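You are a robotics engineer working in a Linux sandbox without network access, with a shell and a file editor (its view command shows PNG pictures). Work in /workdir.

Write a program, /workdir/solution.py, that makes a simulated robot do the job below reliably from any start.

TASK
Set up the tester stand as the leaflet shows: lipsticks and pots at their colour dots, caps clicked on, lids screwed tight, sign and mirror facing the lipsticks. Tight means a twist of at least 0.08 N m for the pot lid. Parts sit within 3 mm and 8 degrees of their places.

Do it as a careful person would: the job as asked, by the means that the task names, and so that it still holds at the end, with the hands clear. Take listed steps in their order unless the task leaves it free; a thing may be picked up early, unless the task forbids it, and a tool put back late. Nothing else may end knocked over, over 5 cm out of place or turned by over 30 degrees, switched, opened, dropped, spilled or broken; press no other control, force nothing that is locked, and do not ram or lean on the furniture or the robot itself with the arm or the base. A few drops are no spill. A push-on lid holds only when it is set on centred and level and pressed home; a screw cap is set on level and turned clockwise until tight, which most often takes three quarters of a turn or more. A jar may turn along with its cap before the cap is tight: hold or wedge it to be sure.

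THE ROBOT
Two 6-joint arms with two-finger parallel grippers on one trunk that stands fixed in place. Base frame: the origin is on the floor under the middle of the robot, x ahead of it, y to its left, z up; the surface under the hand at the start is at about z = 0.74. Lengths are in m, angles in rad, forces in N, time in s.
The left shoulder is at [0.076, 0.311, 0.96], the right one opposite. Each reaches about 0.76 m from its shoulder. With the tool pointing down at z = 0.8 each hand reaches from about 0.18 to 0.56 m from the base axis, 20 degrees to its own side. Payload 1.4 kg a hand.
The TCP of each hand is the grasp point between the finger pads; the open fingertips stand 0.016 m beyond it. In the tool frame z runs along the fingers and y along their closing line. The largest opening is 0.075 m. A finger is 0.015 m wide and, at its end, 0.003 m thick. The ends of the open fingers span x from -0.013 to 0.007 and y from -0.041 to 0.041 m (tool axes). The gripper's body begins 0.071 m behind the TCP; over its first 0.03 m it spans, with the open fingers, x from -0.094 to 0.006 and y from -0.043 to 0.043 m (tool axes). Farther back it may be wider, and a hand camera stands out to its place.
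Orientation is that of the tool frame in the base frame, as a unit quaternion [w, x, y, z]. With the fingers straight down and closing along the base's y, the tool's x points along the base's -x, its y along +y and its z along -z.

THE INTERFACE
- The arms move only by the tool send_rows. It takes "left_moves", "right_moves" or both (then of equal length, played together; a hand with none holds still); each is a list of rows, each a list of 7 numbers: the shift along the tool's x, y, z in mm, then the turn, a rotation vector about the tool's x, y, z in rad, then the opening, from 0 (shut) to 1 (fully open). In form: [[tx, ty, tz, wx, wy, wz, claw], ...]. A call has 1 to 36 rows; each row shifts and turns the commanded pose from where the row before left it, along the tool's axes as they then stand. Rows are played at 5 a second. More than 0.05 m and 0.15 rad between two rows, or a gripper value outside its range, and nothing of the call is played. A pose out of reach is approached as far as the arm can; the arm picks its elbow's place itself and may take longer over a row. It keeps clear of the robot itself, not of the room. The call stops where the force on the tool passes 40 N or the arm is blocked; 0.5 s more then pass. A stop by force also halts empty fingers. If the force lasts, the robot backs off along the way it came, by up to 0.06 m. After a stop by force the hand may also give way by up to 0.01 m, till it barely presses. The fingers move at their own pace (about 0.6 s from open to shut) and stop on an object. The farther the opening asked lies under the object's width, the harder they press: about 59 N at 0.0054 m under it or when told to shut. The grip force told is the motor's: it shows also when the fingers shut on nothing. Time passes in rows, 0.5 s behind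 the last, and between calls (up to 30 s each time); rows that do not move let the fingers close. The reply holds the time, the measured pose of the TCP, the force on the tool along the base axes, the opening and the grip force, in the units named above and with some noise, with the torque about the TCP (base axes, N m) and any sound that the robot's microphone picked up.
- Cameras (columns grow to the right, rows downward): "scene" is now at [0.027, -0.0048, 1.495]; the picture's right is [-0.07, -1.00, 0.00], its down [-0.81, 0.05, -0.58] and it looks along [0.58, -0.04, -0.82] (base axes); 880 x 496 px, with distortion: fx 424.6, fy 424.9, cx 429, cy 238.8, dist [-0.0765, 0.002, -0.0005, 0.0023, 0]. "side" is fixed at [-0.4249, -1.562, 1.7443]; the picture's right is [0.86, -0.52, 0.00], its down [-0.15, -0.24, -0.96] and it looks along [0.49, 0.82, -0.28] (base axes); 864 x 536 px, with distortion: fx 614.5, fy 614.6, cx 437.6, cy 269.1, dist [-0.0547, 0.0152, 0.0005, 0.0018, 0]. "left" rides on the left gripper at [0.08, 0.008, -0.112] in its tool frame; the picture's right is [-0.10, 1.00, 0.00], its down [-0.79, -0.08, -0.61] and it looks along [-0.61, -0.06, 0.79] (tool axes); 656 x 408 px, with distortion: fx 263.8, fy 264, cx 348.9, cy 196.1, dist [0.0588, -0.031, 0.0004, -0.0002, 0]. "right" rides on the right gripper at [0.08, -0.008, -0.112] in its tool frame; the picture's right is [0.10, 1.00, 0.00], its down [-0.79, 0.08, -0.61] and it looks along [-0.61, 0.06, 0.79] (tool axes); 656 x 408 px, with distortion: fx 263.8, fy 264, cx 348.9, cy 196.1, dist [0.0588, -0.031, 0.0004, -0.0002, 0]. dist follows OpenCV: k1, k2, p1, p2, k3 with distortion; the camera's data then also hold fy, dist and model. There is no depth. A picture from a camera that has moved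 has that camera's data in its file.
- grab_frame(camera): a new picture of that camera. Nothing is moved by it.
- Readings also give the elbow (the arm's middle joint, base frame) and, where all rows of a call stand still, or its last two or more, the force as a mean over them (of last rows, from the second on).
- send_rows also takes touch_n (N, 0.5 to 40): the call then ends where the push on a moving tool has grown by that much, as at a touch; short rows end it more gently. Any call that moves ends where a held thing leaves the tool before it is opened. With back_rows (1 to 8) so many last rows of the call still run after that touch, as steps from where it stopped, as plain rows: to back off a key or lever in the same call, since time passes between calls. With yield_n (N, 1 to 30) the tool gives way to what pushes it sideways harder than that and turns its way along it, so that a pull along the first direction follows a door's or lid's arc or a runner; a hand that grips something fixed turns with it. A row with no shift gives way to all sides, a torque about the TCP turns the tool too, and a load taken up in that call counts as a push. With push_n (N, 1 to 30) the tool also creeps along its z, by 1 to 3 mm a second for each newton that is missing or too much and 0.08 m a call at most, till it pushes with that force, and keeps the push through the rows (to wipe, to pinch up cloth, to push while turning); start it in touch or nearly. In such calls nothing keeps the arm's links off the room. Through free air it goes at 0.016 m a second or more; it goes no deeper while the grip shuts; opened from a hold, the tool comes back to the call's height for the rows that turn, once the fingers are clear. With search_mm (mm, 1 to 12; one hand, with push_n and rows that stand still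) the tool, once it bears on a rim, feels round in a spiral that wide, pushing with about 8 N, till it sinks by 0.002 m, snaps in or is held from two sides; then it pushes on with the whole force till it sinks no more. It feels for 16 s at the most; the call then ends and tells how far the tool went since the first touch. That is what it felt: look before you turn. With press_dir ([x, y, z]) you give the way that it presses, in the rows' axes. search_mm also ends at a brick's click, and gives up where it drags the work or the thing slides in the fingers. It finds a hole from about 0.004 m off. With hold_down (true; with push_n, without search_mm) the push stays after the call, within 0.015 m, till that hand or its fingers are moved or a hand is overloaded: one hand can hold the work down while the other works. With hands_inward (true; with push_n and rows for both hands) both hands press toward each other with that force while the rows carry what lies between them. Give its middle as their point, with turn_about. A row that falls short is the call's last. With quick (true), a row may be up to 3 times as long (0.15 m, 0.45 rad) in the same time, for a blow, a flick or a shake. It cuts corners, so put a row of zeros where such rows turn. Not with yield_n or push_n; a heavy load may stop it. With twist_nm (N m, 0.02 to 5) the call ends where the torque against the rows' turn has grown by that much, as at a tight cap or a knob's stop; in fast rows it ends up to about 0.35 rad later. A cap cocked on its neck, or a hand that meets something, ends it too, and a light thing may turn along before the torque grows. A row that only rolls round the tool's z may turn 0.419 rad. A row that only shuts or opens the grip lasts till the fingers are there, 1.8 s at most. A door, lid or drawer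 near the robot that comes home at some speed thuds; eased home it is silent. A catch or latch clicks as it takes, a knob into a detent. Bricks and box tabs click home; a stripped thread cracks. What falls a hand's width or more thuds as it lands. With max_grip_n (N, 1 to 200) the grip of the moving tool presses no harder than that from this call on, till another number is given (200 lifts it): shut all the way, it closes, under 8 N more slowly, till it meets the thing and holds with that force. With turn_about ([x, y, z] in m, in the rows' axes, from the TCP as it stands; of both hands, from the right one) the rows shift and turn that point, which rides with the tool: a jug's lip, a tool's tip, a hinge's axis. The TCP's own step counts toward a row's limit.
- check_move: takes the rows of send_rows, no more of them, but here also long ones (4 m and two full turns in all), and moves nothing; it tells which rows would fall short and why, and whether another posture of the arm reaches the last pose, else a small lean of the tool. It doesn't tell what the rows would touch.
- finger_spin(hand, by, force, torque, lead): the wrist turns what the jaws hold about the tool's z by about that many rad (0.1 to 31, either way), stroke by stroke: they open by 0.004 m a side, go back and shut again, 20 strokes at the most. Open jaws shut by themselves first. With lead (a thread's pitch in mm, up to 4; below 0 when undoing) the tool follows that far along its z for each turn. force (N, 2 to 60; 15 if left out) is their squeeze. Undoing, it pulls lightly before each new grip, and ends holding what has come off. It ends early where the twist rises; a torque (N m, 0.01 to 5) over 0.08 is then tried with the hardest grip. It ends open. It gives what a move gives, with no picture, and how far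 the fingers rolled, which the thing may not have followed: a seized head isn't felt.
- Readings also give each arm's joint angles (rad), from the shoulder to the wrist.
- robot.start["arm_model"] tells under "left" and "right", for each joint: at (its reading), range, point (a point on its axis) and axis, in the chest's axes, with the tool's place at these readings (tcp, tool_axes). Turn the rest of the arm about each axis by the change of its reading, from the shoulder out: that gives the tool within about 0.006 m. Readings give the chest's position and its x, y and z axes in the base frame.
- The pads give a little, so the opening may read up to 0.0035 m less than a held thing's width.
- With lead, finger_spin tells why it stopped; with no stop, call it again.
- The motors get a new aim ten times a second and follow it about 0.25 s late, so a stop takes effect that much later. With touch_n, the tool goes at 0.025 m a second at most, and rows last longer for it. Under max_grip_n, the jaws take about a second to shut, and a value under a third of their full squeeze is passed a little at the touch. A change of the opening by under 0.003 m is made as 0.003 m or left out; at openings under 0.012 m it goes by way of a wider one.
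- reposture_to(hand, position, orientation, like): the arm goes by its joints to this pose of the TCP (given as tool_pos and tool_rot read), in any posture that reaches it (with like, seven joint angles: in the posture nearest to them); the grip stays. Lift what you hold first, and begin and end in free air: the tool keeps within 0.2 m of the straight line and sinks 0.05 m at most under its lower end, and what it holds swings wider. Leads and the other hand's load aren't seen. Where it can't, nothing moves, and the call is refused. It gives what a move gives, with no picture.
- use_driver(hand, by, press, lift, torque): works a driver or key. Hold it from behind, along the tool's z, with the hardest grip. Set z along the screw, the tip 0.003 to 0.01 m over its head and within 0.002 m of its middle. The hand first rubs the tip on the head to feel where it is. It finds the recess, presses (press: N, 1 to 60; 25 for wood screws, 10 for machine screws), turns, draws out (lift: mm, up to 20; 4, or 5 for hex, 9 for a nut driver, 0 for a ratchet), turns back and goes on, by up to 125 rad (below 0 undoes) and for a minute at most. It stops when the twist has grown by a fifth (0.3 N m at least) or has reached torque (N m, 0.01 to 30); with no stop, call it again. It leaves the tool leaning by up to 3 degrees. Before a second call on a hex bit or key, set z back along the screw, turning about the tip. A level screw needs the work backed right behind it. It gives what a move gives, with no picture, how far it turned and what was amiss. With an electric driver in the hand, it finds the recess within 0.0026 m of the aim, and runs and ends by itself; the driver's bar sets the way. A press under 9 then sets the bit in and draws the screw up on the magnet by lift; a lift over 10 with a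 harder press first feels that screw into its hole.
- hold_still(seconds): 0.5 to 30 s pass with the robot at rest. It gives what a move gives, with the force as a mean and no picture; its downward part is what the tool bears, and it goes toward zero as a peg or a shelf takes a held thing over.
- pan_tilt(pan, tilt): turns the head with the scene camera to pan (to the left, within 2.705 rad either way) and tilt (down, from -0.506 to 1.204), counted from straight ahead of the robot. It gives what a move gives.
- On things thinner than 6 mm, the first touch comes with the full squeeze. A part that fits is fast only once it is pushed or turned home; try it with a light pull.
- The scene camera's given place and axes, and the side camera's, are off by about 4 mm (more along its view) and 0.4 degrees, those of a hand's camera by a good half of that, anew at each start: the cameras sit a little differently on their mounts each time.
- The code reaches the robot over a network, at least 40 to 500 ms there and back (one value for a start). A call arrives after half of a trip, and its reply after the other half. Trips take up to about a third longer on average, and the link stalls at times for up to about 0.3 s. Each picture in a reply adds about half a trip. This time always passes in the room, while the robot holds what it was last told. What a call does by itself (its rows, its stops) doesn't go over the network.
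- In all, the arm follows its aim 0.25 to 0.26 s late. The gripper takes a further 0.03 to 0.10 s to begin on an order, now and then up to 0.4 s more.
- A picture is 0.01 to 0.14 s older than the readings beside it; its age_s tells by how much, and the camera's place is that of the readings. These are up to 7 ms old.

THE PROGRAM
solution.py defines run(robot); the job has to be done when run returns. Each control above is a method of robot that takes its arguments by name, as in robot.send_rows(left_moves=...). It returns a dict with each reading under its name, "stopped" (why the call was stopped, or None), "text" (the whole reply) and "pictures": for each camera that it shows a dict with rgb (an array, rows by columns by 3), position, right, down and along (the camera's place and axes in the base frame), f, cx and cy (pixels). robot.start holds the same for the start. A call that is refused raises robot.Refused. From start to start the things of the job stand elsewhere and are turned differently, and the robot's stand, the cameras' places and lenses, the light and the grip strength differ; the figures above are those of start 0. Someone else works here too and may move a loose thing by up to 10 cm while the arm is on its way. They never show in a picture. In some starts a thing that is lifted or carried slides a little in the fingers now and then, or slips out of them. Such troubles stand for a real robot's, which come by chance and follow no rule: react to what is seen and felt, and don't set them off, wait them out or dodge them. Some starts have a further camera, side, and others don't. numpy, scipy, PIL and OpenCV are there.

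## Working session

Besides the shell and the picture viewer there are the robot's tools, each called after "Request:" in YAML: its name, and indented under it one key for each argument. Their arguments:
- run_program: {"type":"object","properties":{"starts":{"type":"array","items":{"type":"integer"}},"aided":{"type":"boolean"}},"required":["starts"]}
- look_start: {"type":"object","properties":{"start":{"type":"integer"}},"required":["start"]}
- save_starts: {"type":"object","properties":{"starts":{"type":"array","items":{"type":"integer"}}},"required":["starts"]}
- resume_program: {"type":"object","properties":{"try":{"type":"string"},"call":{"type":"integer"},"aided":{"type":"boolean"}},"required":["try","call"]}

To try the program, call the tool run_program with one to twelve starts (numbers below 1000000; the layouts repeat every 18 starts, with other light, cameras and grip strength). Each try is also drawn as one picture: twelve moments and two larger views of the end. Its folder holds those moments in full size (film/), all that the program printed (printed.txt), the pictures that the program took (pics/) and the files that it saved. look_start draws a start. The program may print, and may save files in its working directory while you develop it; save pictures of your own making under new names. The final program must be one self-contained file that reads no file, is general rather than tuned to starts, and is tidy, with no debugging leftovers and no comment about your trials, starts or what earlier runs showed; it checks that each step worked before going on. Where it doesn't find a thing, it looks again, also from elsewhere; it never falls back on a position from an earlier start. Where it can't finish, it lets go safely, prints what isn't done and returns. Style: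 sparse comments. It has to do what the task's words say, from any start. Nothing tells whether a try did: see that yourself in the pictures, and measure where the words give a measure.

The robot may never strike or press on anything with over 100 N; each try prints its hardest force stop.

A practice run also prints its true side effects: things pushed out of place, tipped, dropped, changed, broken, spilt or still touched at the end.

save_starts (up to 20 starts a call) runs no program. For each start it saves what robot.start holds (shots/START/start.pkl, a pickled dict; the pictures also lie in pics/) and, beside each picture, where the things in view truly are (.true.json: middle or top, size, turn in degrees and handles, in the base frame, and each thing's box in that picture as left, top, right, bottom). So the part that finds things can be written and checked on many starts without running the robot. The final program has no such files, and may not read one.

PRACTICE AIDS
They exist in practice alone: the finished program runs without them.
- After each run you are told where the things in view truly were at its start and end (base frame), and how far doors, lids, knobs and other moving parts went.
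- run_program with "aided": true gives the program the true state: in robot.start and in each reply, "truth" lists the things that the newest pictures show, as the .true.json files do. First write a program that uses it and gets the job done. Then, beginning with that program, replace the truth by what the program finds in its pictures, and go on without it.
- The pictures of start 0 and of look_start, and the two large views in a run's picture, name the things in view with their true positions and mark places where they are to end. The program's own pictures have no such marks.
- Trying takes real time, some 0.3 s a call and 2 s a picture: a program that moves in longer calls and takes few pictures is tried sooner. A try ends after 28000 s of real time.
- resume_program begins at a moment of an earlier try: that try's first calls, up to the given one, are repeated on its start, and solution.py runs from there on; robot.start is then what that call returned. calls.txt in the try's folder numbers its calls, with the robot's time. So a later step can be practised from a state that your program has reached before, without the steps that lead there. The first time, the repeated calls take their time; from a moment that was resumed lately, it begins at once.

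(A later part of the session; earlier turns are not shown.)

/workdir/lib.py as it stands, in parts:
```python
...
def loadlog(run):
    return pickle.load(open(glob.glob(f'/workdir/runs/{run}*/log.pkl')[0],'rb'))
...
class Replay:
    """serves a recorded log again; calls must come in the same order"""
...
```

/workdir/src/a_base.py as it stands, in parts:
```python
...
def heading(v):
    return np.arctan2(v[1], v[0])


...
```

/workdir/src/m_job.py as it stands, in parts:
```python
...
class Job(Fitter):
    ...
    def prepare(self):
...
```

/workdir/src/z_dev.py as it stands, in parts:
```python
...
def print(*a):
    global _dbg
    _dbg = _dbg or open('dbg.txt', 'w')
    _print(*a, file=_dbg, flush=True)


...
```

```bash
cd /workdir; cat src/i_plan.py src/k_hand.py
```

```text
# ---------------------------------------------------------------- choosing grasps

SPINS = np.radians(np.arange(0, 360, 10))


class Grasp:
    """The tool's pose on a part when it closes (G), and once the pads have turned the part square to them."""

    def __init__(self, height, width, R, cost=0.0, skew=np.zeros(3), depth=6, aside=np.zeros(3)):
        lower = max(depth * -R[2, 2] + 6 * abs(R[2, 0]) - 6, 0)
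        self.pad = (height + lower) * MM * EZ + aside
        self.square = frame(self.pad - R[:, 2] * (16 - depth) * MM, R)
        self.G = frame(self.pad, rot(skew)) @ frame(-self.pad) @ self.square
        self.height, self.width, self.cost, self.skew = height * MM, width * MM, cost, norm(skew)
        self.opening = round(self.width + 0.014 + 0.02 * self.skew, 3)
        self.key = (height, width, *R[2].round(2))


def side_grasps(kind, holds, leans):
    for (height, width), lean in itertools.product(holds, np.radians(leans)):
        for spin in SPINS[::9] if 35 < width < 36 else SPINS:
            yield height, width, rot(spin * EZ) @ pointing(0, lean), 0.1 * kind.holds.index((height, width))


def edge_grasps(ways):
    """The same grasps with the front edge of the pads, for a part that stands against a wall."""
    for height, width, axes, cost in ways:
        yield height, width, axes, cost + 0.3, np.zeros(3), 6, -3.5 * MM * axes[:, 0]


def cramped_grasps(kind, R):
    """Grasps on a lying part that are shallow or askew, and those from end to end."""
    leans = [*range(-140, -39, 10), *range(40, 141, 10)]
    ends = [(kind.shape.size[2] / MM / 2, kind.shape.size[2] / MM, rot(spin * EZ) @ rot(np.pi / 2 * EY) @ rot(roll * EZ), 0.3)
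            for spin in SPINS for roll in (np.pi / 2, -np.pi / 2)] if kind is CAPS else []
    for height, width, axes, cost in [*side_grasps(kind, kind.holds, leans), *ends]:
        if R[2] @ axes[:, 2] < -0.54 and abs(R[2] @ axes[:, 1]) < 0.4:
            for skew, depth in itertools.product((0, -0.2, 0.2) + (-0.45, 0.45) * bool(width < 40), (6, 3.5)):
                yield height, width, axes, cost + 1.5 * abs(skew) + 0.1 * (6 - depth), R[2] * skew, depth
                if width > 40 and depth < 6:
                    yield height, width, axes, cost + 1.5 * abs(skew) + 0.8, R[2] * skew, depth, R[2] * 0.005


def plate_grasps(kind):
    """A plate is pinched near enough to one end for the camera to see it; at a slant if an upright hand falls short."""
    for lean, spin, slant in itertools.product(np.radians(range(-10, 11, 5)), (0, np.pi), np.radians(range(-32, 33, 2))):
        aside = -np.cos(spin) * max(kind.shape.size[0] / 2 - 0.055, 0)
        yield 87, 4, rot(spin * EZ) @ pointing(0, lean), 4 * abs(slant) + 2 * abs(lean), slant * EX, 6, aside * EX


def way_out(T):
    return unit(EZ - T[:3, 2])


def awkwardness(arm, T):
    """What a pose costs for its lean, its roll and its nearness to the joints' ends; None if out of reach."""
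    q = arm.joints(T) if T[2, 2] < -0.54 else None
    if q is None or arm.joints(shifted(T, 0.018 * EZ)) is None:
        return None
    margin = min((q - Q_LOW).min(), (Q_HIGH - q).min())
    return (np.arccos(min(-T[2, 2], 1)) + 0.15 * abs(q[5]) + 0.1 * abs(q[4] - np.pi / 2) + 4 * max(0.08 - margin, 0)
            + max(1.05 - q[2], 0) + 3 * max(0.8 - q[2], 0))


class Planner:
    """Finds a grasp that works where a part lies and where it is to go."""

    def __init__(self, table, arm, part):
        self.table, self.arm, self.part, self.kind = table, arm, part, part.kind
        self.obstacles = table.obstacles(part)

    def tightness(self, T, opening, obstacles):
        """What a pose and the way to it cost for want of room; None if the hand does not fit."""
        points = apply(T, hand_points(opening))
        over = points[:, 2] - level(self.table.mats, points)
        if over.min() < 1.5 * MM or over[hand_points(opening)[:, 2] < -0.02].min() < 6 * MM:
            return None
        gap = 0.009
        for back in (0, 0.012, 0.028, 0.05):
            gap = min(gap, clearance(points + way_out(T) * back, obstacles, 0.009))
            if gap < self.table.margin:
                return None
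        q, over = self.arm.joints(T), self.arm.joints(shifted(T, 0.07 * EZ))
        room = min(self.arm.room(q), self.arm.room(q if over is None else over))
        if room < 0.015 or clearance(apply(self.arm.model(np.r_[q[:5], 0], 0), WRIST_POINTS), obstacles) < 0.012:
            return None
        return 14000 * (0.009 - gap) ** 2 + 25 * (0.05 - room) + 1.2 * self.table.failed_at(T)

    def landing(self, grasp, goals, obstacles):
        """The cost and the pose of the best of the goals for a part held in this way."""
        options = [(awkwardness(self.arm, goal @ grasp.square), goal) for goal in goals]
        best = None
        for cost, goal in sorted((pair for pair in options if pair[0] is not None), key=lambda pair: pair[0])[:14]:
            if best and best[0] < cost + 0.05:
                break
            tight = self.tightness(goal @ grasp.square, round(grasp.width + 0.009, 3), obstacles)
            if tight is not None and (not best or cost + tight < best[0]):
                best = cost + tight, goal
        return best

    def transfer(self, T, ways, goals, obstacles):
        """The cheapest of cost, grasp and goal for the part at T; goals gives the poses to try for a grasp."""
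        grasps = [Grasp(*way) for way in ways if T[2, :3] @ way[2][:, 2] < -0.54]
        options = [(awkwardness(self.arm, T @ grasp.G), grasp) for grasp in grasps]
        options = sorted(((cost + grasp.cost, grasp) for cost, grasp in options if cost is not None), key=lambda pair: pair[0])
        best, landings = None, {}
        for cost, grasp in options:
            key = grasp.key, self.kind in HOLDERS and grasp.square[1, 1] > 0
            if best and best[0] < cost + min(landing[0] for landing in landings.values() if landing) + 0.05:
                break
            if landings.get(key, True) is None:
                continue
            tight = self.tightness(T @ grasp.G, grasp.opening, self.obstacles)
            if tight is None or tight > 0.3:
                narrow = self.tightness(T @ grasp.G, round(grasp.opening - 0.006, 3), self.obstacles)
                if narrow is not None and (tight is None or narrow + 0.2 < tight):
                    tight, grasp.opening = narrow + 0.2, round(grasp.opening - 0.006, 3)
            if tight is None:
                continue
            if T is self.part.T:
                tight += 0.6 * (1 - self.table.in_sight(self.part, (T @ grasp.G @ self.arm.mount)[:3, 3]))
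                tight -= 600 * clearance(apply(T @ grasp.G, hand_points(grasp.width)), self.obstacles, 0.001) - 0.6
            if key not in landings:
                landings[key] = self.landing(grasp, goals(grasp), obstacles)
            if landings[key] and (not best or cost + tight + landings[key][0] < best[0]):
                best = cost + tight + landings[key][0], grasp
        landing = best and self.landing(best[1], goals(best[1]), obstacles)
        return landing and (*best, landing[1])

    def to_seat(self, seat):
        kind = self.kind
        spins = [0] if kind in HOLDERS else SPINS[::2] if kind.shape.round else SPINS[::9]
        ways = plate_grasps(kind) if kind in HOLDERS else side_grasps(kind, kind.holds[:1], range(-kind.lean, kind.lean + 1, 5))
        beneath = seat.beneath and self.table.sitter(seat.beneath)

        def goals(grasp):
            return [self.table.stand @ seat.T @ upright(0, 0, seat.depth - seat.reach(grasp), spin) for spin in spins]

        return self.transfer(self.part.T, ways, goals, self.table.obstacles(self.part, beneath))

    def free_spots(self):
        spots = [np.array([x, -self.arm.side * y, TABLE]) for x in (0.35, 0.31, 0.39, 0.27) for y in (0.3, 0.25, 0.35, 0.2, 0.41)]
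        obstacles = self.obstacles + [solid(mat, MAT.size) for mat in self.table.mats]
        return sorted(spots, key=lambda p: -round(clearance(p[None] + 0.005 * EZ, obstacles, 0.075), 2))[:3]

    def to_upright(self, T):
        goals = [upright(*p, spin) for p in self.free_spots() for spin in SPINS[::2]]
        ways = list(side_grasps(self.kind, self.kind.holds, range(-20 if T[2, 2] > 0.9 else -50, 56, 5)))
        ways += list(edge_grasps(ways)) if self.table.margin < 0 and T is self.part.T else []
        return self.transfer(T, ways, lambda grasp: goals, self.obstacles)

    def lying_poses(self):
        """Poses in which the part may be laid down near the robot, and whether it can be stood up from there."""
        shape, known = self.kind.shape, self.table.handy
        for spot, turn in itertools.product(self.free_spots(), (120, -120, 180, 100, -100, 145, -145, 60, -60, 25, -25)):
            R = attitude(heading(spot - self.arm.base) + np.radians(turn), np.pi / 2)
            T, key = posed(shape, spot + shape.height(R) * EZ, R), (*shape.size, *spot, turn)
            if key not in known:
                known[key] = abs(turn) > 90 and bool(self.to_upright(T))
            yield T, known[key]

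    def to_lying(self):
        plain = list(side_grasps(self.kind, self.kind.holds, [*range(-140, -49, 10), *range(50, 141, 10)]))
        for wanted, ways in itertools.product((True, False), (plain, list(cramped_grasps(self.kind, self.part.T[:3, :3])))):
            poses = [T for T, handy in self.lying_poses() if handy == wanted]
            found = self.transfer(self.part.T, ways, lambda grasp: [T @ upright(0, 0, 0, -heading(grasp.square[:3, 2])) for T in poses],
                                  self.obstacles)
            if found:
                return found[0] + 1.5 * (not wanted), *found[1:]
        return None

    def plan(self, seat):
        """The next move of the part toward its seat: cost, grasp, goal, and whether that is the seat."""
        blocked = self.table.blocked(seat, self.part)
        if blocked and not self.table.on_stand(self.part):
            return None
        found = None if blocked else self.to_seat(seat)
        if found:
            return *found, True
        if self.kind not in HOLDERS:
            found = self.to_upright(self.part.T)
            if self.part.T[2, 2] < 0.9 and (not found or found[0] > 2.6):
                lying = self.to_lying()
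                found = lying if not found or lying and lying[0] < found[0] and self.part.T[0, 3] > 0.42 else found
        return found and (found[0] + 1, *found[1:], False)
# ---------------------------------------------------------------- picking up and setting down

class Hands(Cell):
    def descend(self, arm, depth, step=SLOW):
        if depth > 0:
            arm.line(shifted(arm.pose(), -depth * EZ), step)

    def release(self, arm, opening):
        """Takes the strain off the arm, opens the fingers and draws them back."""
        arm.held, arm.span = None, 0
        arm.relax()
        arm.grip(opening)
        T = arm.pose()
        for back in (0.04, 0.028, 0.015):
            if arm.joints(shifted(T, way_out(T) * back)) is not None:
                return arm.line(shifted(T, way_out(T) * back))

    def see_hold(self, arm, first=False):
        """Looks how the part sits in the fingers; returns the view."""
        part, view = arm.held, arm.look()
        if part.kind not in HOLDERS and (first or part.kind is not CAPS):
            T, score = fit_shape(part.shape, view, view.tool @ arm.grasped, view.tool[:3, :3] @ arm.level,
                                 (0.004, 0.0003, 0.001), (0.004, 0.015, 0.004))
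            print("hold", round(score, 2), (untwist(inv(view.tool) @ T @ inv(arm.hold)) * 1e3).round(1))
            arm.hold = inv(view.tool) @ T
        part.T = view.tool @ arm.hold
        return view

    def see_plate(self, arm):
        """Fits the outline of the held plate, which the camera sees edge on against the table."""
        view, pinch = arm.look(), frame(inv(arm.grasped)[:3, 3])
        T = find_held_plate(arm.held.shape, view, view.tool @ arm.grasped, pinch)
        edges, paints = arm.held.shape.outline(apply(inv(T), view.T[:3, 3]))
        edges = edges[(paints >= 0) & view.sees(apply(T, edges[:, :3]))]
        edges = np.c_[edges[:, :3] - pinch[:3, 3], edges[:, 3:6], -edges[:, 6:]]
        seen, _, share = fit_edges([(view, edges)], T @ pinch, T @ pinch, firmness((0.0005, 0.0005, 0.0005, 0.015, 0.005, 0.015)),
                                   (4, 3, 2, 1.5))
        print("plate", round(share, 2), (untwist(inv(view.tool @ arm.grasped @ pinch) @ seen) * 1e3).round(1))
        arm.hold = inv(view.tool) @ seen @ inv(pinch)

    def inspect(self, arm, part, seat, plan, thorough):
        """Looks closely at the part, in doubt from several sides; returns the plan as it then stands."""
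        arm.opening = OPEN
        T, before = part.T @ plan[1].G, part.T
        self.attempt, height = T, TABLE + (0.125 if part.kind in HOLDERS else 0.088)
        self.travel(arm, arm.model(self.raised(arm, shifted(T, way_out(T) * 0.02), height), 0))
        views = [arm.look()]
        if thorough or self.table.in_sight(part, views[0].T[:3, 3]) < 0.7 or not self.table.spot(part, views):
            if not self.table.spot(part, self.look_round(arm, part, views)):
                raise Setback("the %s is not where it was" % part.kind.name)
        moved = untwist(inv(before) @ part.T)
        if norm(moved[:3]) > 0.003 or norm(moved[3:]) > 0.08 or arm.joints(part.T @ plan[1].G) is None:
            plan = Planner(self.table, arm, part).plan(seat)
        if not plan:
            raise Setback("the %s is out of reach" % part.kind.name)
        return plan

    def approach(self, arm, part, grasp, sure):
        """Brings the open fingers round the part; unless it is sure to be there, gives up where it does not show."""
        arm.opening = grasp.opening
        T = self.attempt = part.T @ grasp.G
        self.travel(arm, shifted(T, way_out(T) * 0.045))
        for back in (0.02, 0, 0.018, 0):
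            if arm.line(shifted(part.T @ grasp.G, way_out(T) * back), learn=back > 0):
                raise Setback("the hand was stopped near the " + part.kind.name)
            if not self.table.sharpen(part, arm.look()) and not sure:
                print("NOTE doubt")
                return False
            miss = untwist(inv(arm.pose()) @ part.T @ grasp.G)
            if not back: print("miss", (miss * 1e3).round(1))
            if norm(miss[:3]) < 3 * MM:
                break
        return True

    def draw_plate(self, arm, T):
        """Tips the plate toward the slant of the fingers as they close, and draws it out of its holder."""
        slant = T[:3, 2] * (1, 1, 0)
        arm.line(shifted(arm.pose(), -0.022 * slant), CREEP)
        arm.grip(0, THE_SIGN.squeeze)
        print("pinch", arm.width, (arm.pose() - T)[:3, 3], arm.force)
        for _ in range(2):
            arm.line(shifted(T, 0.032 * EZ - 0.04 * slant), CREEP)
            print("drawn", (arm.pose() - T)[:3, 3], arm.width, arm.force)
            if arm.pose()[2, 3] > T[2, 3] + 0.018:
                break

    def take(self, arm, part, seat, plan):
        """Grasps and lifts the part; returns the plan as it stands after a close look."""
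        for thorough in (False, True):
            plan = self.inspect(arm, part, seat, plan, thorough)
            grasp = plan[1]
            print("take", part.kind.name, round(plan[0], 2), plan[3], "lean", np.degrees(np.arctan2(-grasp.square[2, 0], -grasp.square[2, 2])).round(), "skew", grasp.skew, grasp.opening, grasp.height)
            if self.approach(arm, part, grasp, thorough):
                break
        miss = untwist(inv(arm.pose()) @ part.T @ grasp.G)
        if part.kind in HOLDERS:
            self.draw_plate(arm, part.T @ grasp.G)
        width = arm.grip(0, 200 if part.kind in HOLDERS else part.kind.squeeze)
        print("width", width, arm.reply[arm.name + "_gripper_force"])
        if not max(grasp.width - 0.0045, 0.0015) < width < grasp.width + (0.005 if grasp.width > 0.04 else 0.002):
            self.release(arm, min(grasp.opening, round(width + 0.014, 3)))
            raise Setback("the grip missed the " + part.kind.name)
        part.seat, arm.held, arm.span, arm.slipped = None, part, width, False
        arm.hold = twist(miss * (1, 0, 1, 0, 1, 0)) @ inv(grasp.square)
        up = unit(arm.pose()[2, :3] * (1, 0, 1))
        arm.grasped, arm.level = arm.hold, np.c_[np.cross(EY, up), EY, up]
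        self.see_hold(arm, True)
        arm.line(shifted(arm.pose(), 0.018 * EZ), learn=True)
        return plan

    def put_aside(self, arm):
        """Empties the hand; a part that it still holds is set down at a free spot, level as it is."""
        part, arm.span = arm.held, 0
        if part and arm.grip(0, part.kind.squeeze) > 0.002:
            R = levelled(part.shape, (arm.pose() @ arm.hold)[:3, :3])
            spot = Planner(self.table, arm, part).free_spots()[0]
            goals = [posed(part.shape, spot + part.shape.height(R) * EZ, rot(spin * EZ) @ R) for spin in SPINS]
            self.set_down(arm, min(goals, key=lambda goal: awkwardness(arm, goal @ inv(arm.hold)) or 9))
        elif part:
            self.table.parts.remove(part)
        arm.held = None

    def set_down(self, arm, goal):
        part = arm.held
        self.travel(arm, shifted(goal, 0.018 * EZ) @ inv(arm.hold))
        arm.line(shifted(goal, -2.5 * MM * EZ) @ inv(arm.hold))
        print("down", (untwist(inv(goal) @ arm.pose() @ arm.hold) * 1e3).round(1))
        self.release(arm, round(arm.width + 0.013, 3))
        part.T = goal
```

```bash
cd /workdir; cat src/l_fit.py src/z_dev.py; cat t50.py st.py lib.py ev.sh
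```

```text
# ---------------------------------------------------------------- seating parts

STROKE = 3.6


class Mouth:
    """Where a point of a held part's foot first meets its seat, and the tool's poses about that place (in mm)."""

    def __init__(self, job, arm, seat, spin, point=np.zeros(3)):
        self.job, self.arm, self.point = job, arm, frame(point)
        self.rim = seat.T @ upright(0, 0, seat.depth, spin) @ self.point
        self.T = job.table.stand @ self.rim

    def look(self):
        self.T = self.job.see_stand(self.job.see_hold(self.arm) if self.arm.held else self.arm.look()) @ self.rim

    def at(self, up, aside=np.zeros(3), turn=np.zeros(3)):
        return frame(self.T[:3, 3] + (aside + up * EZ) * MM, rot(turn) @ self.T[:3, :3]) @ inv(self.arm.hold @ self.point)

    def offset(self):
        return (self.arm.pose() @ self.arm.hold @ self.point - self.T)[:3, 3] / MM

    def height(self):
        return self.offset()[2]

    def aside(self):
        return norm(self.offset()[:2])

    def report(self, tag):
        print("   ", tag, self.offset().round(1), (rotvec((self.arm.pose() @ self.arm.hold)[:3, :3] @ self.T[:3, :3].T) * 1e3).round(0), self.arm.force, self.arm.width)


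class Fitter(Hands):
    def reach(self, arm, seat):
        """How many mm the held part goes in before the fingers have to let go."""
        return min(seat.depth, apply(inv(arm.hold), hand_points(round(arm.width, 3)))[:, 2].min() - 2.5 * MM) / MM

    def tipping(self, arm, seat, spin, tried):
        """The seat's mouth, the side toward which the held part is best tipped over it, and that turn."""
        obstacles, width, options = self.table.obstacles(arm.held), round(arm.width, 3), []
        for more, quarters, share in itertools.product((0, 0.8, -0.8, 1.6, -1.6) if arm.held.shape.round else (0,), (0, 2, 1, -1), (1, 0.6, 0.3)):
            mouth = Mouth(self, arm, seat, spin + more)
            bearing = heading(arm.base - mouth.T[:3, 3])
            if not arm.held.shape.round:
                bearing -= wrap(bearing - heading(mouth.T[:3, 0]) - np.pi / 4, np.pi / 2)
            side = rot((bearing + quarters * np.pi / 2) * EZ)[:, 0]
            tip = np.cross(EZ, side) * min(0.2, 0.005 / width) * share
            poses = mouth.at(-6, turn=tip), mouth.at(10, turn=tip), mouth.at(-6)
            if all(arm.joints(T) is not None for T in poses):
                q = arm.joints(poses[0])
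                gap = min(clearance(apply(poses[0], hand_points(width)), obstacles, 0.007), arm.room(q) - 0.015,
                          clearance(apply(poses[2], hand_points(width + 0.009)), obstacles, 0.007) + 0.003)
                cost = 0.1 * (quarters != 0) + 0.1 * (quarters % 2) + 0.15 * abs(more) + 0.15 * sum(side @ other > 0.9 for other in tried)
                options.append((cost - share - 150 * gap + 3 * max(0.9 - q[2], 0), mouth, side, tip))
        return min(options, key=lambda option: option[0])[1:] if options else (Mouth(self, arm, seat, spin), EX, np.zeros(3))

    def insert(self, arm, seat, spin):
        """Dips the foot's low edge into the seat, shoves it against the wall there, and rights the part as it sinks."""
        tried, width = [], arm.width / MM
        for short, vigour in ((3.5, 0.85), (3.5, 1.3), (0.27 * width, 0.85), (2, 1.3), (0.2 * width, 1.3)):
            mouth, side, tip = self.tipping(arm, seat, spin, tried)
            print("    tip", norm(tip).round(2), side.round(1), round(heading(mouth.rim[:3, 0]) - spin, 1))
            self.travel(arm, mouth.at(18, -short * side, tip))
            mouth.look()
            arm.move([mouth.at(7, -short * side, tip)], CREEP, learn=True)
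            arm.move([mouth.at(-2, -short * side, tip)], CREEP)
            mouth.report("touch")
            if 4.5 < mouth.height() < 14:
                print("NOTE slid")
                slid = (1 - mouth.height()) * MM * arm.pose()[2, :3] * (1, 0, 1)
                arm.hold, arm.grasped = shifted(arm.hold, slid), shifted(arm.grasped, slid)
            touched = mouth.height()
            shove, down = arm.wrist_step(vigour * arm.width * side), arm.nearest(mouth.at(-1, turn=tip)) - arm.nearest(mouth.at(0, turn=tip))
            bearing = arm.command + np.clip(0.5 - touched, 0, 2.5) * down
            arm.send([bearing + a * shove + b * down
                      for a, b in ((0, 0), (0.4, 0), (0.7, 0), (1, 0), (1, 0), (1, 2), (1, 4), (1, 4), (0.5, 4), (0.2, 4))])
            mouth.report("shoved")
            if mouth.height() < np.clip(touched, 0.8, 4.5) - 2.5 and mouth.aside() < 8:
                reach = self.reach(arm, seat)
                arm.move([mouth.at(-min(8, reach), turn=tip / 2), mouth.at(-reach - 0.5)], CREEP)
                mouth.report("end")
                if mouth.height() < (-6 if tried else -0.6 * reach) and mouth.aside() < 6:
                    return
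            print("RETRY")
            tried.append(side)
            arm.move([shifted(arm.pose(), (12 - min(mouth.height(), 0)) * MM * EZ)], SLOW)
        raise Setback("the %s does not go in" % seat.kind.name)

    def slot_in(self, arm, seat, spin):
        """Lands one corner of the plate on the rail, shoves it into the slot and to the slot's end, and lowers the rest."""
        half, end = seat.kind.shape.size[0] / 2, np.sign(arm.hold[0, 0])
        mouth = Mouth(self, arm, seat, spin, end * half * EX)
        along, side = end * mouth.T[:3, 0], -self.table.stand[:3, 1]
        dip, tip = np.cross(EZ, along) * 0.006 / half, np.cross(EZ, side) * 0.22
        for short, onward in ((3, 5), (4, 7), (2, 9), (5.5, 7), (1, 11), (4, 9)):
            self.travel(arm, mouth.at(25, -35 * side))
            mouth.look()
            self.see_plate(arm)
            aside = -short * side - 5 * along
            arm.line(mouth.at(20, aside, dip + tip))
            mouth.look()
            arm.move([mouth.at(9, aside, dip + tip)], CREEP, learn=True)
            mouth.report("hover")
            arm.move([mouth.at(-7, aside, dip + tip)], CREEP)
            mouth.report("touch")
            shove = arm.wrist_step(0.012 * side)
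            for up, turn, share in ((-7, dip + tip, 1), (-9, dip + tip / 2, 0.7), (-11, dip, 0.3), (-11, dip, 0)):
                arm.drive([arm.nearest(mouth.at(up, -5 * along, turn)) + share * shove], CREEP)
                mouth.report("shoved")
            if mouth.height() < -5.5 and abs(mouth.offset() @ side) < 5.5:
                shove = arm.wrist_step(onward * MM * along)
                for up, turn in ((-12, dip), (-14, dip / 2), (-16, 0 * dip)):
                    arm.drive([arm.nearest(mouth.at(up, turn=turn)) + shove], CREEP)
                    mouth.report("end")
                arm.move([mouth.at(-seat.depth / MM - 4)], CREEP)
                mouth.report("home")
                if (arm.pose() @ arm.hold - mouth.T)[2, 3] < -0.012 and mouth.height() < -12 and abs(mouth.offset() @ side) < 5.5:
                    return
            print("RETRY")
            arm.line(shifted(arm.pose(), 0.03 * EZ), CREEP)
        raise Setback("the %s does not go in" % seat.kind.name)

    def wound_back(self, arm, seat):
        """The mouth of a lid's seat, turned so that the wrist has a whole stroke before it."""
        mouths = [Mouth(self, arm, seat, spin) for spin in np.arange(0, 2 * np.pi, 0.05)]
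        return min(mouths, key=lambda mouth: 9 if (q := arm.joints(mouth.at(0))) is None else abs(arm.side * q[5] + STROKE / 2))

    def start_thread(self, arm, seat, spin):
        """Sets the lid on its pot and turns it for one stroke; if it does not sink, it is turned back and set on anew."""
        mouth, turns = self.wound_back(arm, seat), np.linspace(0.3, STROKE, 12)
        for last in (False, False, True):
            self.travel(arm, mouth.at(20))
            mouth.look()
            arm.move([mouth.at(7)], CREEP, learn=True)
            mouth.look()
            arm.line(mouth.at(3), CREEP)
            mouth.report("hover")
            arm.move([mouth.at(-7)], CREEP)
            mouth.report("down")
            landed = mouth.height()
            arm.move([mouth.at(-7 - 0.45 * turn, turn=-turn * EZ) for turn in turns], SLOW)
            mouth.report("turned")
            if mouth.height() < -1.8 or mouth.height() < (5 if last else min(landed, 6) - 1) and mouth.aside() < 2.5 + last:
                return
            print("RETRY")
            arm.move([mouth.at(landed - 2, turn=-turn * EZ) for turn in (*turns[::-1], -0.1)], SLOW)
        raise Setback("the lid does not find its thread")

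    def tighten(self, arm, seat):
        """Turns the lid on, stroke by stroke; it is tight when the wrist trails by what a twist of some 0.2 N m takes."""
        arm.hold = inv(Grasp(*LIDS.holds[0], pointing(0, 0)).square)
        mouth = self.wound_back(arm, seat)
        for _ in range(5):
            arm.opening = 0.05
            self.travel(arm, mouth.at(20))
            mouth.look()
            arm.move([mouth.at(5, turn=0.02 * EZ)], SLOW)
            friction = arm.side * (arm.q - arm.command)[5]
            arm.line(mouth.at(-3.5))
            turn = strain = 0
            if abs(arm.grip(0, 30) - LID.size[0]) < 1.8 * MM:
                mouth.report("gripped")
                while turn < STROKE and strain < 0.03:
                    turn += 0.25 if strain < 0.016 else 0.1
                    arm.move([mouth.at(-4.5, turn=-turn * EZ)], SLOW)
                    strain = max(strain - 0.004, arm.side * (arm.command - arm.q)[5] - friction)
                    if strain > 0.017: print("      ", round(turn, 2), round(strain * 1e3), arm.reply[arm.name + "_wrist_torque"][2], mouth.offset().round(1))
            print("    stroke", turn, round(friction * 1e3), round(strain * 1e3), arm.width)
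            gone = arm.width < 0.031
            self.release(arm, 0.05)
            if gone:
                self.table.parts.remove(self.table.sitter(seat))
                raise Setback("the lid is not on its pot")
            if strain >= 0.03:
                return True
        return False

    def snap(self, arm, snaps):
        """Pushes ever harder on the cap in the fingers; tells whether a further snap has been heard."""
        arm.grip(0)
        for force in (10, 16, 20, 24, 28):
            if arm.snaps == snaps:
                arm.push(-force * EZ)
                print("    pushed", force, arm.force)
        return arm.snaps > snaps

    def press_on(self, arm, seat, spin):
        """Threads the cap over the stick and its tube, and pushes until it is heard to snap."""
        mouth, snaps, seen = Mouth(self, arm, seat, spin), arm.snaps, arm.hold
        doubt = arm.level[:, 0] * np.copysign(MM, (arm.grasped - seen)[:3, 3] @ arm.level[:, 0])
        for shift in (0, 0, 2, -2, 0):
            arm.hold = shifted(seen, shift * doubt)
            self.travel(arm, mouth.at(22))
            mouth.look()
            arm.move([mouth.at(8)], CREEP, learn=True)
            mouth.look()
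            for depth in (14, 27, 36, 43):
                arm.line(mouth.at(-depth), CREEP)
                mouth.report(depth)
                if mouth.height() > 9 - depth:
                    break
            if mouth.height() < -26 and self.snap(arm, snaps):
                mouth.report("snapped")
                return
            print("RETRY")
            arm.line(mouth.at(10), CREEP)
        raise Setback("the cap does not snap on")

    def feel_for_cap(self, arm, seat):
        """A cap that has dropped over its lipstick hardly shows, so the fingers feel for it, and push it home."""
        cap = Part(CAPS, self.table.stand @ seat.T)
        plan = Planner(self.table, arm, cap).to_seat(seat)
        if plan:
            arm.opening, T = plan[1].opening, seat.T @ plan[1].G
            self.travel(arm, shifted(self.table.stand @ T, way_out(self.table.stand @ T) * 0.045))
            for back in (0.02, 0):
                goal = self.see_stand(arm.look()) @ T
                arm.line(shifted(goal, way_out(goal) * back))
            print("feel", arm.grip(0.015, CAPS.squeeze, 3))
            if arm.width > 0.0175:
                print("NOTE felt cap", self.snap(arm, arm.snaps))
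                self.table.parts.append(Part(CAPS, self.table.stand @ seat.T, seat))
            self.release(arm, 0.029)


_print, _dbg, _rec = print, None, [None]


def print(*a):
    global _dbg
    _dbg = _dbg or open('dbg.txt', 'w')
    _print(*a, file=_dbg, flush=True)


class Recorder:
    """Development only: keeps every call and reply."""
    def __init__(s, robot):
        s.robot, s.Refused, s.log = robot, robot.Refused, []
        s.start, s.clock = robot.start, robot.start['clock']
        s.truth = robot.start.get('truth')
        s.log.append(('start', {}, s.pack(robot.start)))
    def pack(s, r):
        r = dict(r)
        r['pictures'] = {c: {**p, 'rgb': cv2.imencode('.png', p['rgb'])[1]} for c, p in (r.get('pictures') or {}).items() if c != 'side'}
        return r
    def __getattr__(s, name):
        def call(**k):
            try: r = getattr(s.robot, name)(**k)
            except s.Refused as e:
                print('REFUSED', name, e); raise
            s.log.append((name, k, s.pack(r)))
            if r.get('truth') and k.get('camera') == 'scene': s.truth = r['truth']
            s.clock = r.get('clock', getattr(s, 'clock', 0))
            if r.get('stopped'): print('STOPPED', len(s.log) - 1, r['stopped'])
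            if 'out of reach' in r['text']: print('SHORT', len(s.log) - 1, [l for l in r['text'].split('\n') if 'out of reach' in l][0][55:])
            for line in r['text'].split('\n'):
                if 'sound' in line or 'hear' in line: print('SOUND', len(s.log) - 1, line)
            return r
        return call


_run = run


def run(robot):
    import pickle, traceback, time
    np.set_printoptions(precision=4, suppress=True, linewidth=170)
    rec = _rec[0] = Recorder(robot)
    try:
        _run(rec)
    except Exception:
        print(traceback.format_exc()); _print(traceback.format_exc()[-600:])
    finally:
        print('cpu', round(time.process_time()), 'calls', len(rec.log))
        pickle.dump(rec.log, open('log.pkl', 'wb'))


def say(*a):
    print(*a); _print(*a)


_marks = [None]


def mark(job):
    n = getattr(job, 'base', 0) + len(job.robot.log) - 1
    if n != _marks[0]:
        _marks[0] = n; save_state(job, 'c%04d' % n)


def keep_views(views):
    import pickle
    with open('views.pkl', 'ab') as f:
        pickle.dump((len(_rec[0].log) - 1, [{**{k: x for k, x in v.__dict__.items() if k not in ('rgb', 'free')}, 'png': cv2.imencode('.png', v.rgb)[1], 'free': cv2.imencode('.png', v.free)[1]} for v in views]), f)


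def save_state(job, name):
    import pickle
    t, seats = job.table, [s for step in STEPS for s in step] + [SPARE_SLOT]
    pickle.dump(dict(new=True, tight=[seats.index(s) for s in job.tight],
        arms={h: dict(x=a.x, lag=a.lag, command=a.command, opening=a.opening, q=a.q, width=a.width, sightings=job.sightings[a],
                      held=a.held and t.parts.index(a.held), hold=getattr(a, 'hold', None), grasped=getattr(a, 'grasped', None), aim=a.aim) for h, a in job.arms.items()},
        base=getattr(job, 'base', 0) + len(job.robot.log) - 1, active=job.active and job.active.name, head=job.head, stands=job.stands,
        table={k: v for k, v in t.__dict__.items() if k != 'parts'},
        parts=[(p.kind.name, p.T, p.seat and seats.index(p.seat)) for p in t.parts]), open(name + '.state', 'wb'))
    print('STATE', name, 'call', getattr(job, 'base', 0) + len(job.robot.log) - 1, job.robot.clock)


def load_state(job, pattern='*/*'):
    import pickle, glob
    found = [(sum(norm(v['q'] - job.arms[h].q) for h, v in d['arms'].items()), f, d) for f in sorted(glob.glob('/workdir/runs/' + pattern + '.state'))[::-1] for d in [pickle.load(open(f, 'rb'))]]
    gap, f, d = min(found, key=lambda x: x[0])
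    print('LOADED', f, gap)
    job.base = d.get('base', 0)
    seats = [s for step in STEPS for s in step] + [SPARE_SLOT]
    job.tight = {seats[i] for i in d.get('tight', ())}
    t = job.table = Table.__new__(Table)
    t.failures = []; t.handy = {}; t.margin = 2 * MM; t.__dict__.update(d['table']); t.parts = []
    for name, T, seat in d['parts']:
        if name == 'hoop': continue
        t.parts.append(Part([k for k in KINDS if k.name == name][0], T)); t.parts[-1].seat = None if seat is None else seats[seat]
    for h, v in d['arms'].items():
        a = job.arms[h]; a.tune(v['x']); job.sightings[a] = v['sightings']
        a.lag, a.command, a.opening, a.q, a.width, a.hold = v['lag'] if d.get('new') else a.lag, v['command'], v['opening'], v['q'], v['width'], v['hold']
        a.grasped, a.aim = v.get('grasped'), v.get('aim', forward(a.side, a.command))
        a.held = None if v['held'] is None else t.parts[v['held']]
    job.active, job.head, job.stands = job.arms.get(d['active']), d['head'], d['stands']


_fit_shape, _fits = fit_shape, []


def fit_shape(shape, view, T, *a, **k):
    import pickle, inspect
    out = _fit_shape(shape, view, T, *a, **k)
    name = [x.name for x in KINDS if x.shape.bodies is shape.bodies][0]
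    with open('fits.pkl', 'ab') as f:
        pickle.dump(dict(who=inspect.stack(0)[1].function, name=name, T0=T, T=out[0], call=_rec[0] and len(_rec[0].log) - 1,
                         view={k: v for k, v in view.__dict__.items() if k not in ('rgb', 'free')}, free=cv2.imencode('.png', view.free)[1]), f)
    return out
from lib import *
ims=[]
for s in range(36,54):
    run=glob.glob(f'runs/04[45]_start{s}')[0][5:];log=loadlog(run)
    first=int([l for l in open(f'runs/{run}/dbg.txt') if l.startswith('STATE')][0].split()[3])
    sc=[i for i in range(first) if log[i][0]=='grab_frame' and log[i][1]['camera']=='scene']
    offs=[l.split('[')[1].strip()[:-1].split() for l in open(f'runs/{run}/dbg.txt') if l.startswith('stand off')]
    print(s,[(round(float(o[0])*1e3),round(float(o[1])*1e3),round(float(o[5]),2)) for o in offs],[l.split()[2:4] for l in open(f'runs/{run}/dbg.txt') if l.startswith('stand grip')][:1])
    for i in range(50,first):
        n,k,r=log[i]
        if n=='send_rows' and k.get('max_grip_n')==200:
            h='left' if 'left_moves' in k else 'right'
            if r[h+'_gripper_force']>20: print('    ',h,[(round(log[j][2][h+'_tool_pos'][2]-r[h+'_tool_pos'][2],4),log[j][2][h+'_force']) for j in (i+1,i+2,i+3)])
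    a,b=[cv2.imdecode(log[i][2]['pictures']['scene']['rgb'],-1)[140:400,100:760] for i in (sc[0],sc[-1])]
    im=cv2.resize((a//2+b//2),None,fx=.66,fy=.66);cv2.putText(im,str(s),(5,20),0,.7,(0,255,255),2);ims.append(im)
show(tile(ims,3))
from lib import *
exec(open('/workdir/src/z_dev.py').read().split('def load_state')[1].split('_fit_shape')[0].join(['def load_state','']))
def stateat(run,call):
    d=glob.glob(f'/workdir/runs/{run}*')[0];log=loadlog(run);n=call
    while 'left_joint angles' not in log[n][2]: n-=1
    r=Replay(log);r.start=unpack(log[n][2]);r.i=call;job=Job(r);load_state(job,os.path.basename(d)+'/c%04d'%call);return job
import glob,pickle,time,sys,os,json
for _f in sorted(glob.glob('/workdir/src/[a-y]_*.py')): exec(compile(open(_f).read(),_f,'exec'))
np.set_printoptions(precision=4,suppress=True,linewidth=170)
def show(im,name='v/a.png'): cv2.imwrite('/workdir/'+name,im[...,::-1])
def start(s): return pickle.load(open(f'/workdir/shots/{s}/start.pkl','rb'))
class FakeStart:
    def __init__(s,st): s.start=st
def dots(im,uv,z,col=(0,255,0),r=1):
    for u in uv.reshape(-1,2): cv2.circle(im,tuple(int(a) for a in ((u+.5)*z-.5).round()),r,col,-1)
def zoom(im,z): return cv2.resize(im,None,fx=z,fy=z,interpolation=cv2.INTER_CUBIC)
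def tile(ims,cols):
    H=max(i.shape[0] for i in ims);W=max(i.shape[1] for i in ims)
    ims=[cv2.copyMakeBorder(i,0,H-i.shape[0],0,W-i.shape[1],0) for i in ims]
    while len(ims)%cols: ims.append(ims[0]*0)
    return np.vstack([np.hstack(ims[i:i+cols]) for i in range(0,len(ims),cols)])
def loadlog(run):
    return pickle.load(open(glob.glob(f'/workdir/runs/{run}*/log.pkl')[0],'rb'))
def unpack(r):
    r=dict(r);r['pictures']={c:{**p,'rgb':cv2.imdecode(p['rgb'],-1)} for c,p in r['pictures'].items()};return r
def commands(log,state=None):
    """yields index, hand, list of commanded joints per row, reading after"""
    cmd={};arms={h:Arm(FakeStart(log[0][2]),h) for h in ('left','right')}
    if state: cmd={h:forward(arms[h].side,v['command']) for h,v in pickle.load(open(state,'rb'))['arms'].items()}
    for i,(name,k,r) in enumerate(log):
        if name=='reposture_to':
            cmd[k['hand']]=frame(k['position'],Rotation.from_quat(np.roll(k['orientation'],-1)).as_matrix());arms[k['hand']].read(r)
        if name=='send_rows':
            h='left' if 'left_moves' in k else 'right';a=arms[h];qs=[backward(a.side,cmd[h])];q0=a.q
            for row in k[h+'_moves']:
                cmd[h]=cmd[h]@twist(np.array(row[:6])*[1e-3,1e-3,1e-3,1,1,1]);qs.append(backward(a.side,cmd[h]))
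            a.read(r);yield i,h,np.array(qs),q0,a.q,r
def loadviews(s=None):
    out=[]
    for d in pickle.load(open('/workdir/views.pkl','rb')):
        if s is not None and d['s']!=s: continue
        w=View.__new__(View);w.__dict__.update(d);w.rgb=cv2.imdecode(d['png'],-1);w.free=cv2.imdecode(d['free'],-1);del w.png;out.append(w)
    return out
def things(s): return json.load(open(f'/workdir/shots/{s}/pics/000_scene.true.json'))['things']
def truepose(t,h=None):
    h=h or t['size'][2];R=rot(np.radians(t['yaw'])*EZ)@rot(np.radians(t['tilt'])*EY)
    return frame(np.array(t['centre'])-R[:,2]*h/2,R)
def sceneview(s):
    """scene view with its pose corrected on the true boxes"""
    v=View(start(s)['pictures']['scene']);P=[];U=[]
    for t in things(s):
        if 'box' in t and t['tilt']==0 and t['name'] in('tester lipstick','cream pot','swab cup','tester mirror','tester sign','tester stand'):
            C=np.array(list(itertools.product((-.5,.5),repeat=3)))*t['size']@rot(np.radians(t['yaw'])*EZ).T+t['centre'];P.append(C);b=t['box'];U.append([(b[0]+b[2])/2,(b[1]+b[3])/2])
    P=np.array(P);T0=v.T.copy()
    def res(x):
        v.T=T0@twist(x);u=v.project(P);return np.r_[((u.min(1)+u.max(1))/2-U).ravel(),x/([.012]*3+[.014]*3)]
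    x,_=gauss_newton(res,np.zeros(6),3);res(x);return v
def loadsurvey(s):
    d=pickle.load(open(glob.glob(f'/workdir/runs/0[01][09]_start{s}/survey.pkl')[0],'rb'));out=[]
    for x in d['views']:
        w=View.__new__(View);w.__dict__.update(x);w.rgb=cv2.imdecode(x['png'],-1);w.free=cv2.imdecode(x['free'],-1);del w.png;out.append(w)
    d['views']=out
    try: X=pickle.load(open('/workdir/recal.pkl','rb'))
    except OSError: return d
    for h,vs in (('left',out[1:7]),('right',out[7:])):
        a=Arm(FakeStart(_st0()),h);a.tune(X[s,h])
        for v in vs: v.tool=a.model(v.q,v.drag);v.T=v.tool@a.mount
    return d
@functools.cache
def _st0(): return {k:v for k,v in start(0).items() if k!='pictures'}
class Replay:
    """serves a recorded log again; calls must come in the same order"""
    class Refused(Exception): pass
    def __init__(s,log): s.log=log;s.i=0;s.start=unpack(log[0][2]);s.truth=None
    def __getattr__(s,name):
        def call(**k):
            if name=='reposture_to' and s.log[min(s.i+1,len(s.log)-1)][0]!=name: raise s.Refused('not in the log')
            s.i+=1
            while s.i<len(s.log) and s.log[s.i][0]=='reposture_to'!=name: s.i+=1
            if s.i>=len(s.log) or s.log[s.i][0]!=name: raise EOFError((s.i,name))
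            r=unpack(s.log[s.i][2]);s.truth=r.get('truth',s.truth);return r
        return call
def handviews(log):
    """hand views of a log with joints and drag"""
    arms={h:Arm(FakeStart(log[0][2]),h) for h in ('left','right')};st={}
    for i,h,qs,q0,q1,r in commands(log): st[i]=(h,qs[-1],r)
    for i,(name,k,r) in enumerate(log):
        if i in st: a=arms[st[i][0]];a.read(r);a.command=st[i][1]
        if name=='grab_frame' and k['camera'] in arms:
            a=arms[k['camera']];a.robot=type('R',(),{'grab_frame':lambda s,camera,r=r:unpack(r)})();yield i,a
def loadfits(run):
    d=glob.glob(f'/workdir/runs/{run}*')[0];log=pickle.load(open(d+'/log.pkl','rb'));out=[]
    with open(d+'/fits.pkl','rb') as f:
        while True:
            try: x=pickle.load(f)
            except EOFError: break
            i=x['call']
            while not(log[i][0]=='grab_frame'): i-=1
            x['pic']=list(log[i][2]['pictures'].values())[0]['rgb'];x['shape']=[k for k in KINDS if k.name==x['name']][0].shape;out.append(x)
    return out
def fitview(x):
    v=View.__new__(View);v.__dict__.update(x['view']);v.rgb=balanced(cv2.imdecode(x['pic'],-1));v.free=cv2.imdecode(x['free'],-1);return v
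def overlay(v,shape,Ts,z=3,half=60,label='',at=None):
    c=v.project(apply(Ts[-1],shape.middle)) if at is None else at;x0,y0=(np.clip(c,half,np.array(v.rgb.shape[1::-1])-half)-half).astype(int)
    im=zoom(v.rgb[y0:y0+2*half,x0:x0+2*half],z)
    for T,col in zip(Ts[::-1],((0,255,0),(255,0,255))):
        e=shape.outline(apply(inv(T),v.T[:3,3]))[0];P=apply(T,e[:,:3]);P=P[v.sees(P)] if len(P) else P
        dots(im,v.project(P)-(x0,y0),z,col,1)
    cv2.putText(im,label,(3,14),0,.5,(0,255,255),1);return im

def stateof(run):
    l=open(glob.glob(f'/workdir/runs/{run}*/dbg.txt')[0]).readline().split()
    return l[1] if l[0]=='LOADED' else None
#!/bin/bash
# ev.sh RUN [from call]: events
grep -E "^(NOTE|SETBACK|=====|perched|feel|take|RETRY|cpu|width|down|    stroke|spot|STOPPED|REFUSED)" runs/$1/dbg.txt | sed 's/np.float[0-9]*//g;s/array//g' | cut -c1-150 | awk -v from=${2:-0} '/^=====/{c=$(NF-1)} c<from{next} /^take/{printf " <%s %s lean %s h %s>", $(NF-8),$(NF-7),$(NF-5),$NF;next} /^=====/{printf "\n%s", $0; next} /^width/{printf " w%s",$2;next} {printf "\n   %s", $0}'; echo
```

```bash
cd /workdir; cat > t52.py <<'E'
from lib import *
import pickle
out={}
for s in range(36,54):
    run=glob.glob(f'runs/04[45]_start{s}')[0][5:];log=loadlog(run)
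    r=Replay(log);job=Job(r)
    import builtins
    p=builtins.print
    try:
        builtins.print=lambda *a,**k:None
        job.prepare()
    except EOFError as e:
        builtins.print=p;print(s,'EOF',e);continue
    builtins.print=p
    t=job.table
    print(s,r.i,'stand',t.stand[:2,3].round(3),np.degrees(heading(t.stand[:3,0])).round(),'mats',[(m[:2,3].round(3),np.degrees(heading(m[:3,0])).round()) for m in t.mats],len(t.parts),flush=True)
    out[s]=dict(table={k:v for k,v in t.__dict__.items() if k!='parts'},parts=[(q.kind.name,q.T) for q in t.parts],x={h:a.x for h,a in job.arms.items()})
pickle.dump(out,open('prep.pkl','wb'))
E
time python t52.py
```

```text
real	0m3.881s
user	0m3.743s
sys	0m0.247s
```

```bash
cd /workdir; cat > t52.py <<'E'
from lib import *
import pickle,sys
out={}
_p=print
def print(*a,**k): pass
def keep_views(v): pass
for s in range(36,54):
    run=glob.glob(f'runs/04[45]_start{s}')[0][5:];log=loadlog(run)
    r=Replay(log);job=Job(r)
    try:
        job.prepare()
    except EOFError as e:
        _p(s,'EOF',e);continue
    t=job.table
    _p(s,r.i,'stand',t.stand[:2,3].round(3),np.degrees(heading(t.stand[:3,0])).round(),'mats',[(m[:2,3].round(3),np.degrees(heading(m[:3,0])).round()) for m in t.mats],len(t.parts),flush=True)
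    out[s]=dict(table={k:v for k,v in t.__dict__.items() if k!='parts'},parts=[(q.kind.name,q.T) for q in t.parts],x={h:a.x for h,a in job.arms.items()})
pickle.dump(out,open('prep.pkl','wb'))
E
sed -i 's/^from lib import \*/exec(open("lib.py").read())/' t52.py; time python t52.py
```

```text
36 53 stand [ 0.515 -0.085] -86.0 mats [(array([0.561, 0.188]), np.float64(-90.0)), (array([ 0.564, -0.374]), np.float64(-89.0))] 19
37 53 stand [ 0.521 -0.134] -165.0 mats [(array([0.557, 0.19 ]), np.float64(-89.0)), (array([ 0.559, -0.369]), np.float64(-89.0))] 19
38 53 stand [ 0.544 -0.092] -90.0 mats [(array([0.576, 0.189]), np.float64(-87.0)), (array([ 0.568, -0.36 ]), np.float64(-87.0))] 19
39 53 stand [ 0.485 -0.044] -90.0 mats [(array([0.512, 0.235]), np.float64(-91.0)), (array([ 0.508, -0.324]), np.float64(-91.0))] 19
40 53 stand [ 0.54 -0.07] 168.0 mats [(array([0.567, 0.191]), np.float64(-91.0)), (array([ 0.566, -0.367]), np.float64(-90.0))] 19
41 53 stand [ 0.542 -0.088] -90.0 mats [(array([0.57 , 0.191]), np.float64(-91.0)), (array([ 0.569, -0.368]), np.float64(-90.0))] 19
42 53 stand [ 0.521 -0.06 ] 166.0 mats [(array([0.56, 0.19]), np.float64(-89.0)), (array([ 0.56 , -0.366]), np.float64(-89.0))] 19
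43 53 stand [ 0.541 -0.041] -90.0 mats [(array([0.569, 0.239]), np.float64(-91.0)), (array([ 0.569, -0.321]), np.float64(-90.0))] 19
44 53 stand [ 0.525 -0.102] 89.0 mats [(array([0.558, 0.189]), np.float64(-90.0)), (array([ 0.558, -0.372]), np.float64(-91.0))] 19
45 53 stand [ 0.538 -0.09 ] -90.0 mats [(array([0.574, 0.195]), np.float64(-91.0)), (array([ 0.567, -0.367]), np.float64(-89.0))] 19
46 53 stand [ 0.531 -0.094] -90.0 mats [(array([0.56 , 0.185]), np.float64(-89.0)), (array([ 0.546, -0.375]), np.float64(-89.0))] 19
47 53 stand [0.489 0.006] -90.0 mats [(array([0.515, 0.287]), np.float64(-89.0)), (array([ 0.515, -0.275]), np.float64(-90.0))] 19
48 53 stand [ 0.497 -0.13 ] -169.0 mats [(array([0.556, 0.191]), np.float64(-89.0)), (array([ 0.558, -0.37 ]), np.float64(-90.0))] 19
49 53 stand [ 0.536 -0.121] -167.0 mats [(array([0.566, 0.19 ]), np.float64(-89.0)), (array([ 0.582, -0.368]), np.float64(-89.0))] 19
50 53 stand [ 0.473 -0.142] -178.0 mats [(array([0.556, 0.139]), np.float64(-91.0)), (array([ 0.558, -0.419]), np.float64(-91.0))] 18
51 53 stand [0.516 0.   ] -95.0 mats [(array([0.572, 0.284]), np.float64(-91.0)), (array([ 0.561, -0.28 ]), np.float64(-91.0))] 19
52 53 stand [ 0.472 -0.099] 154.0 mats [(array([0.564, 0.176]), np.float64(-90.0)), (array([ 0.564, -0.376]), np.float64(-90.0))] 19
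53 53 stand [ 0.493 -0.035] -168.0 mats [(array([0.565, 0.29 ]), np.float64(-91.0)), (array([ 0.563, -0.269]), np.float64(-89.0))] 19
real	5m20.013s
user	5m18.110s
sys	0m1.491s
```

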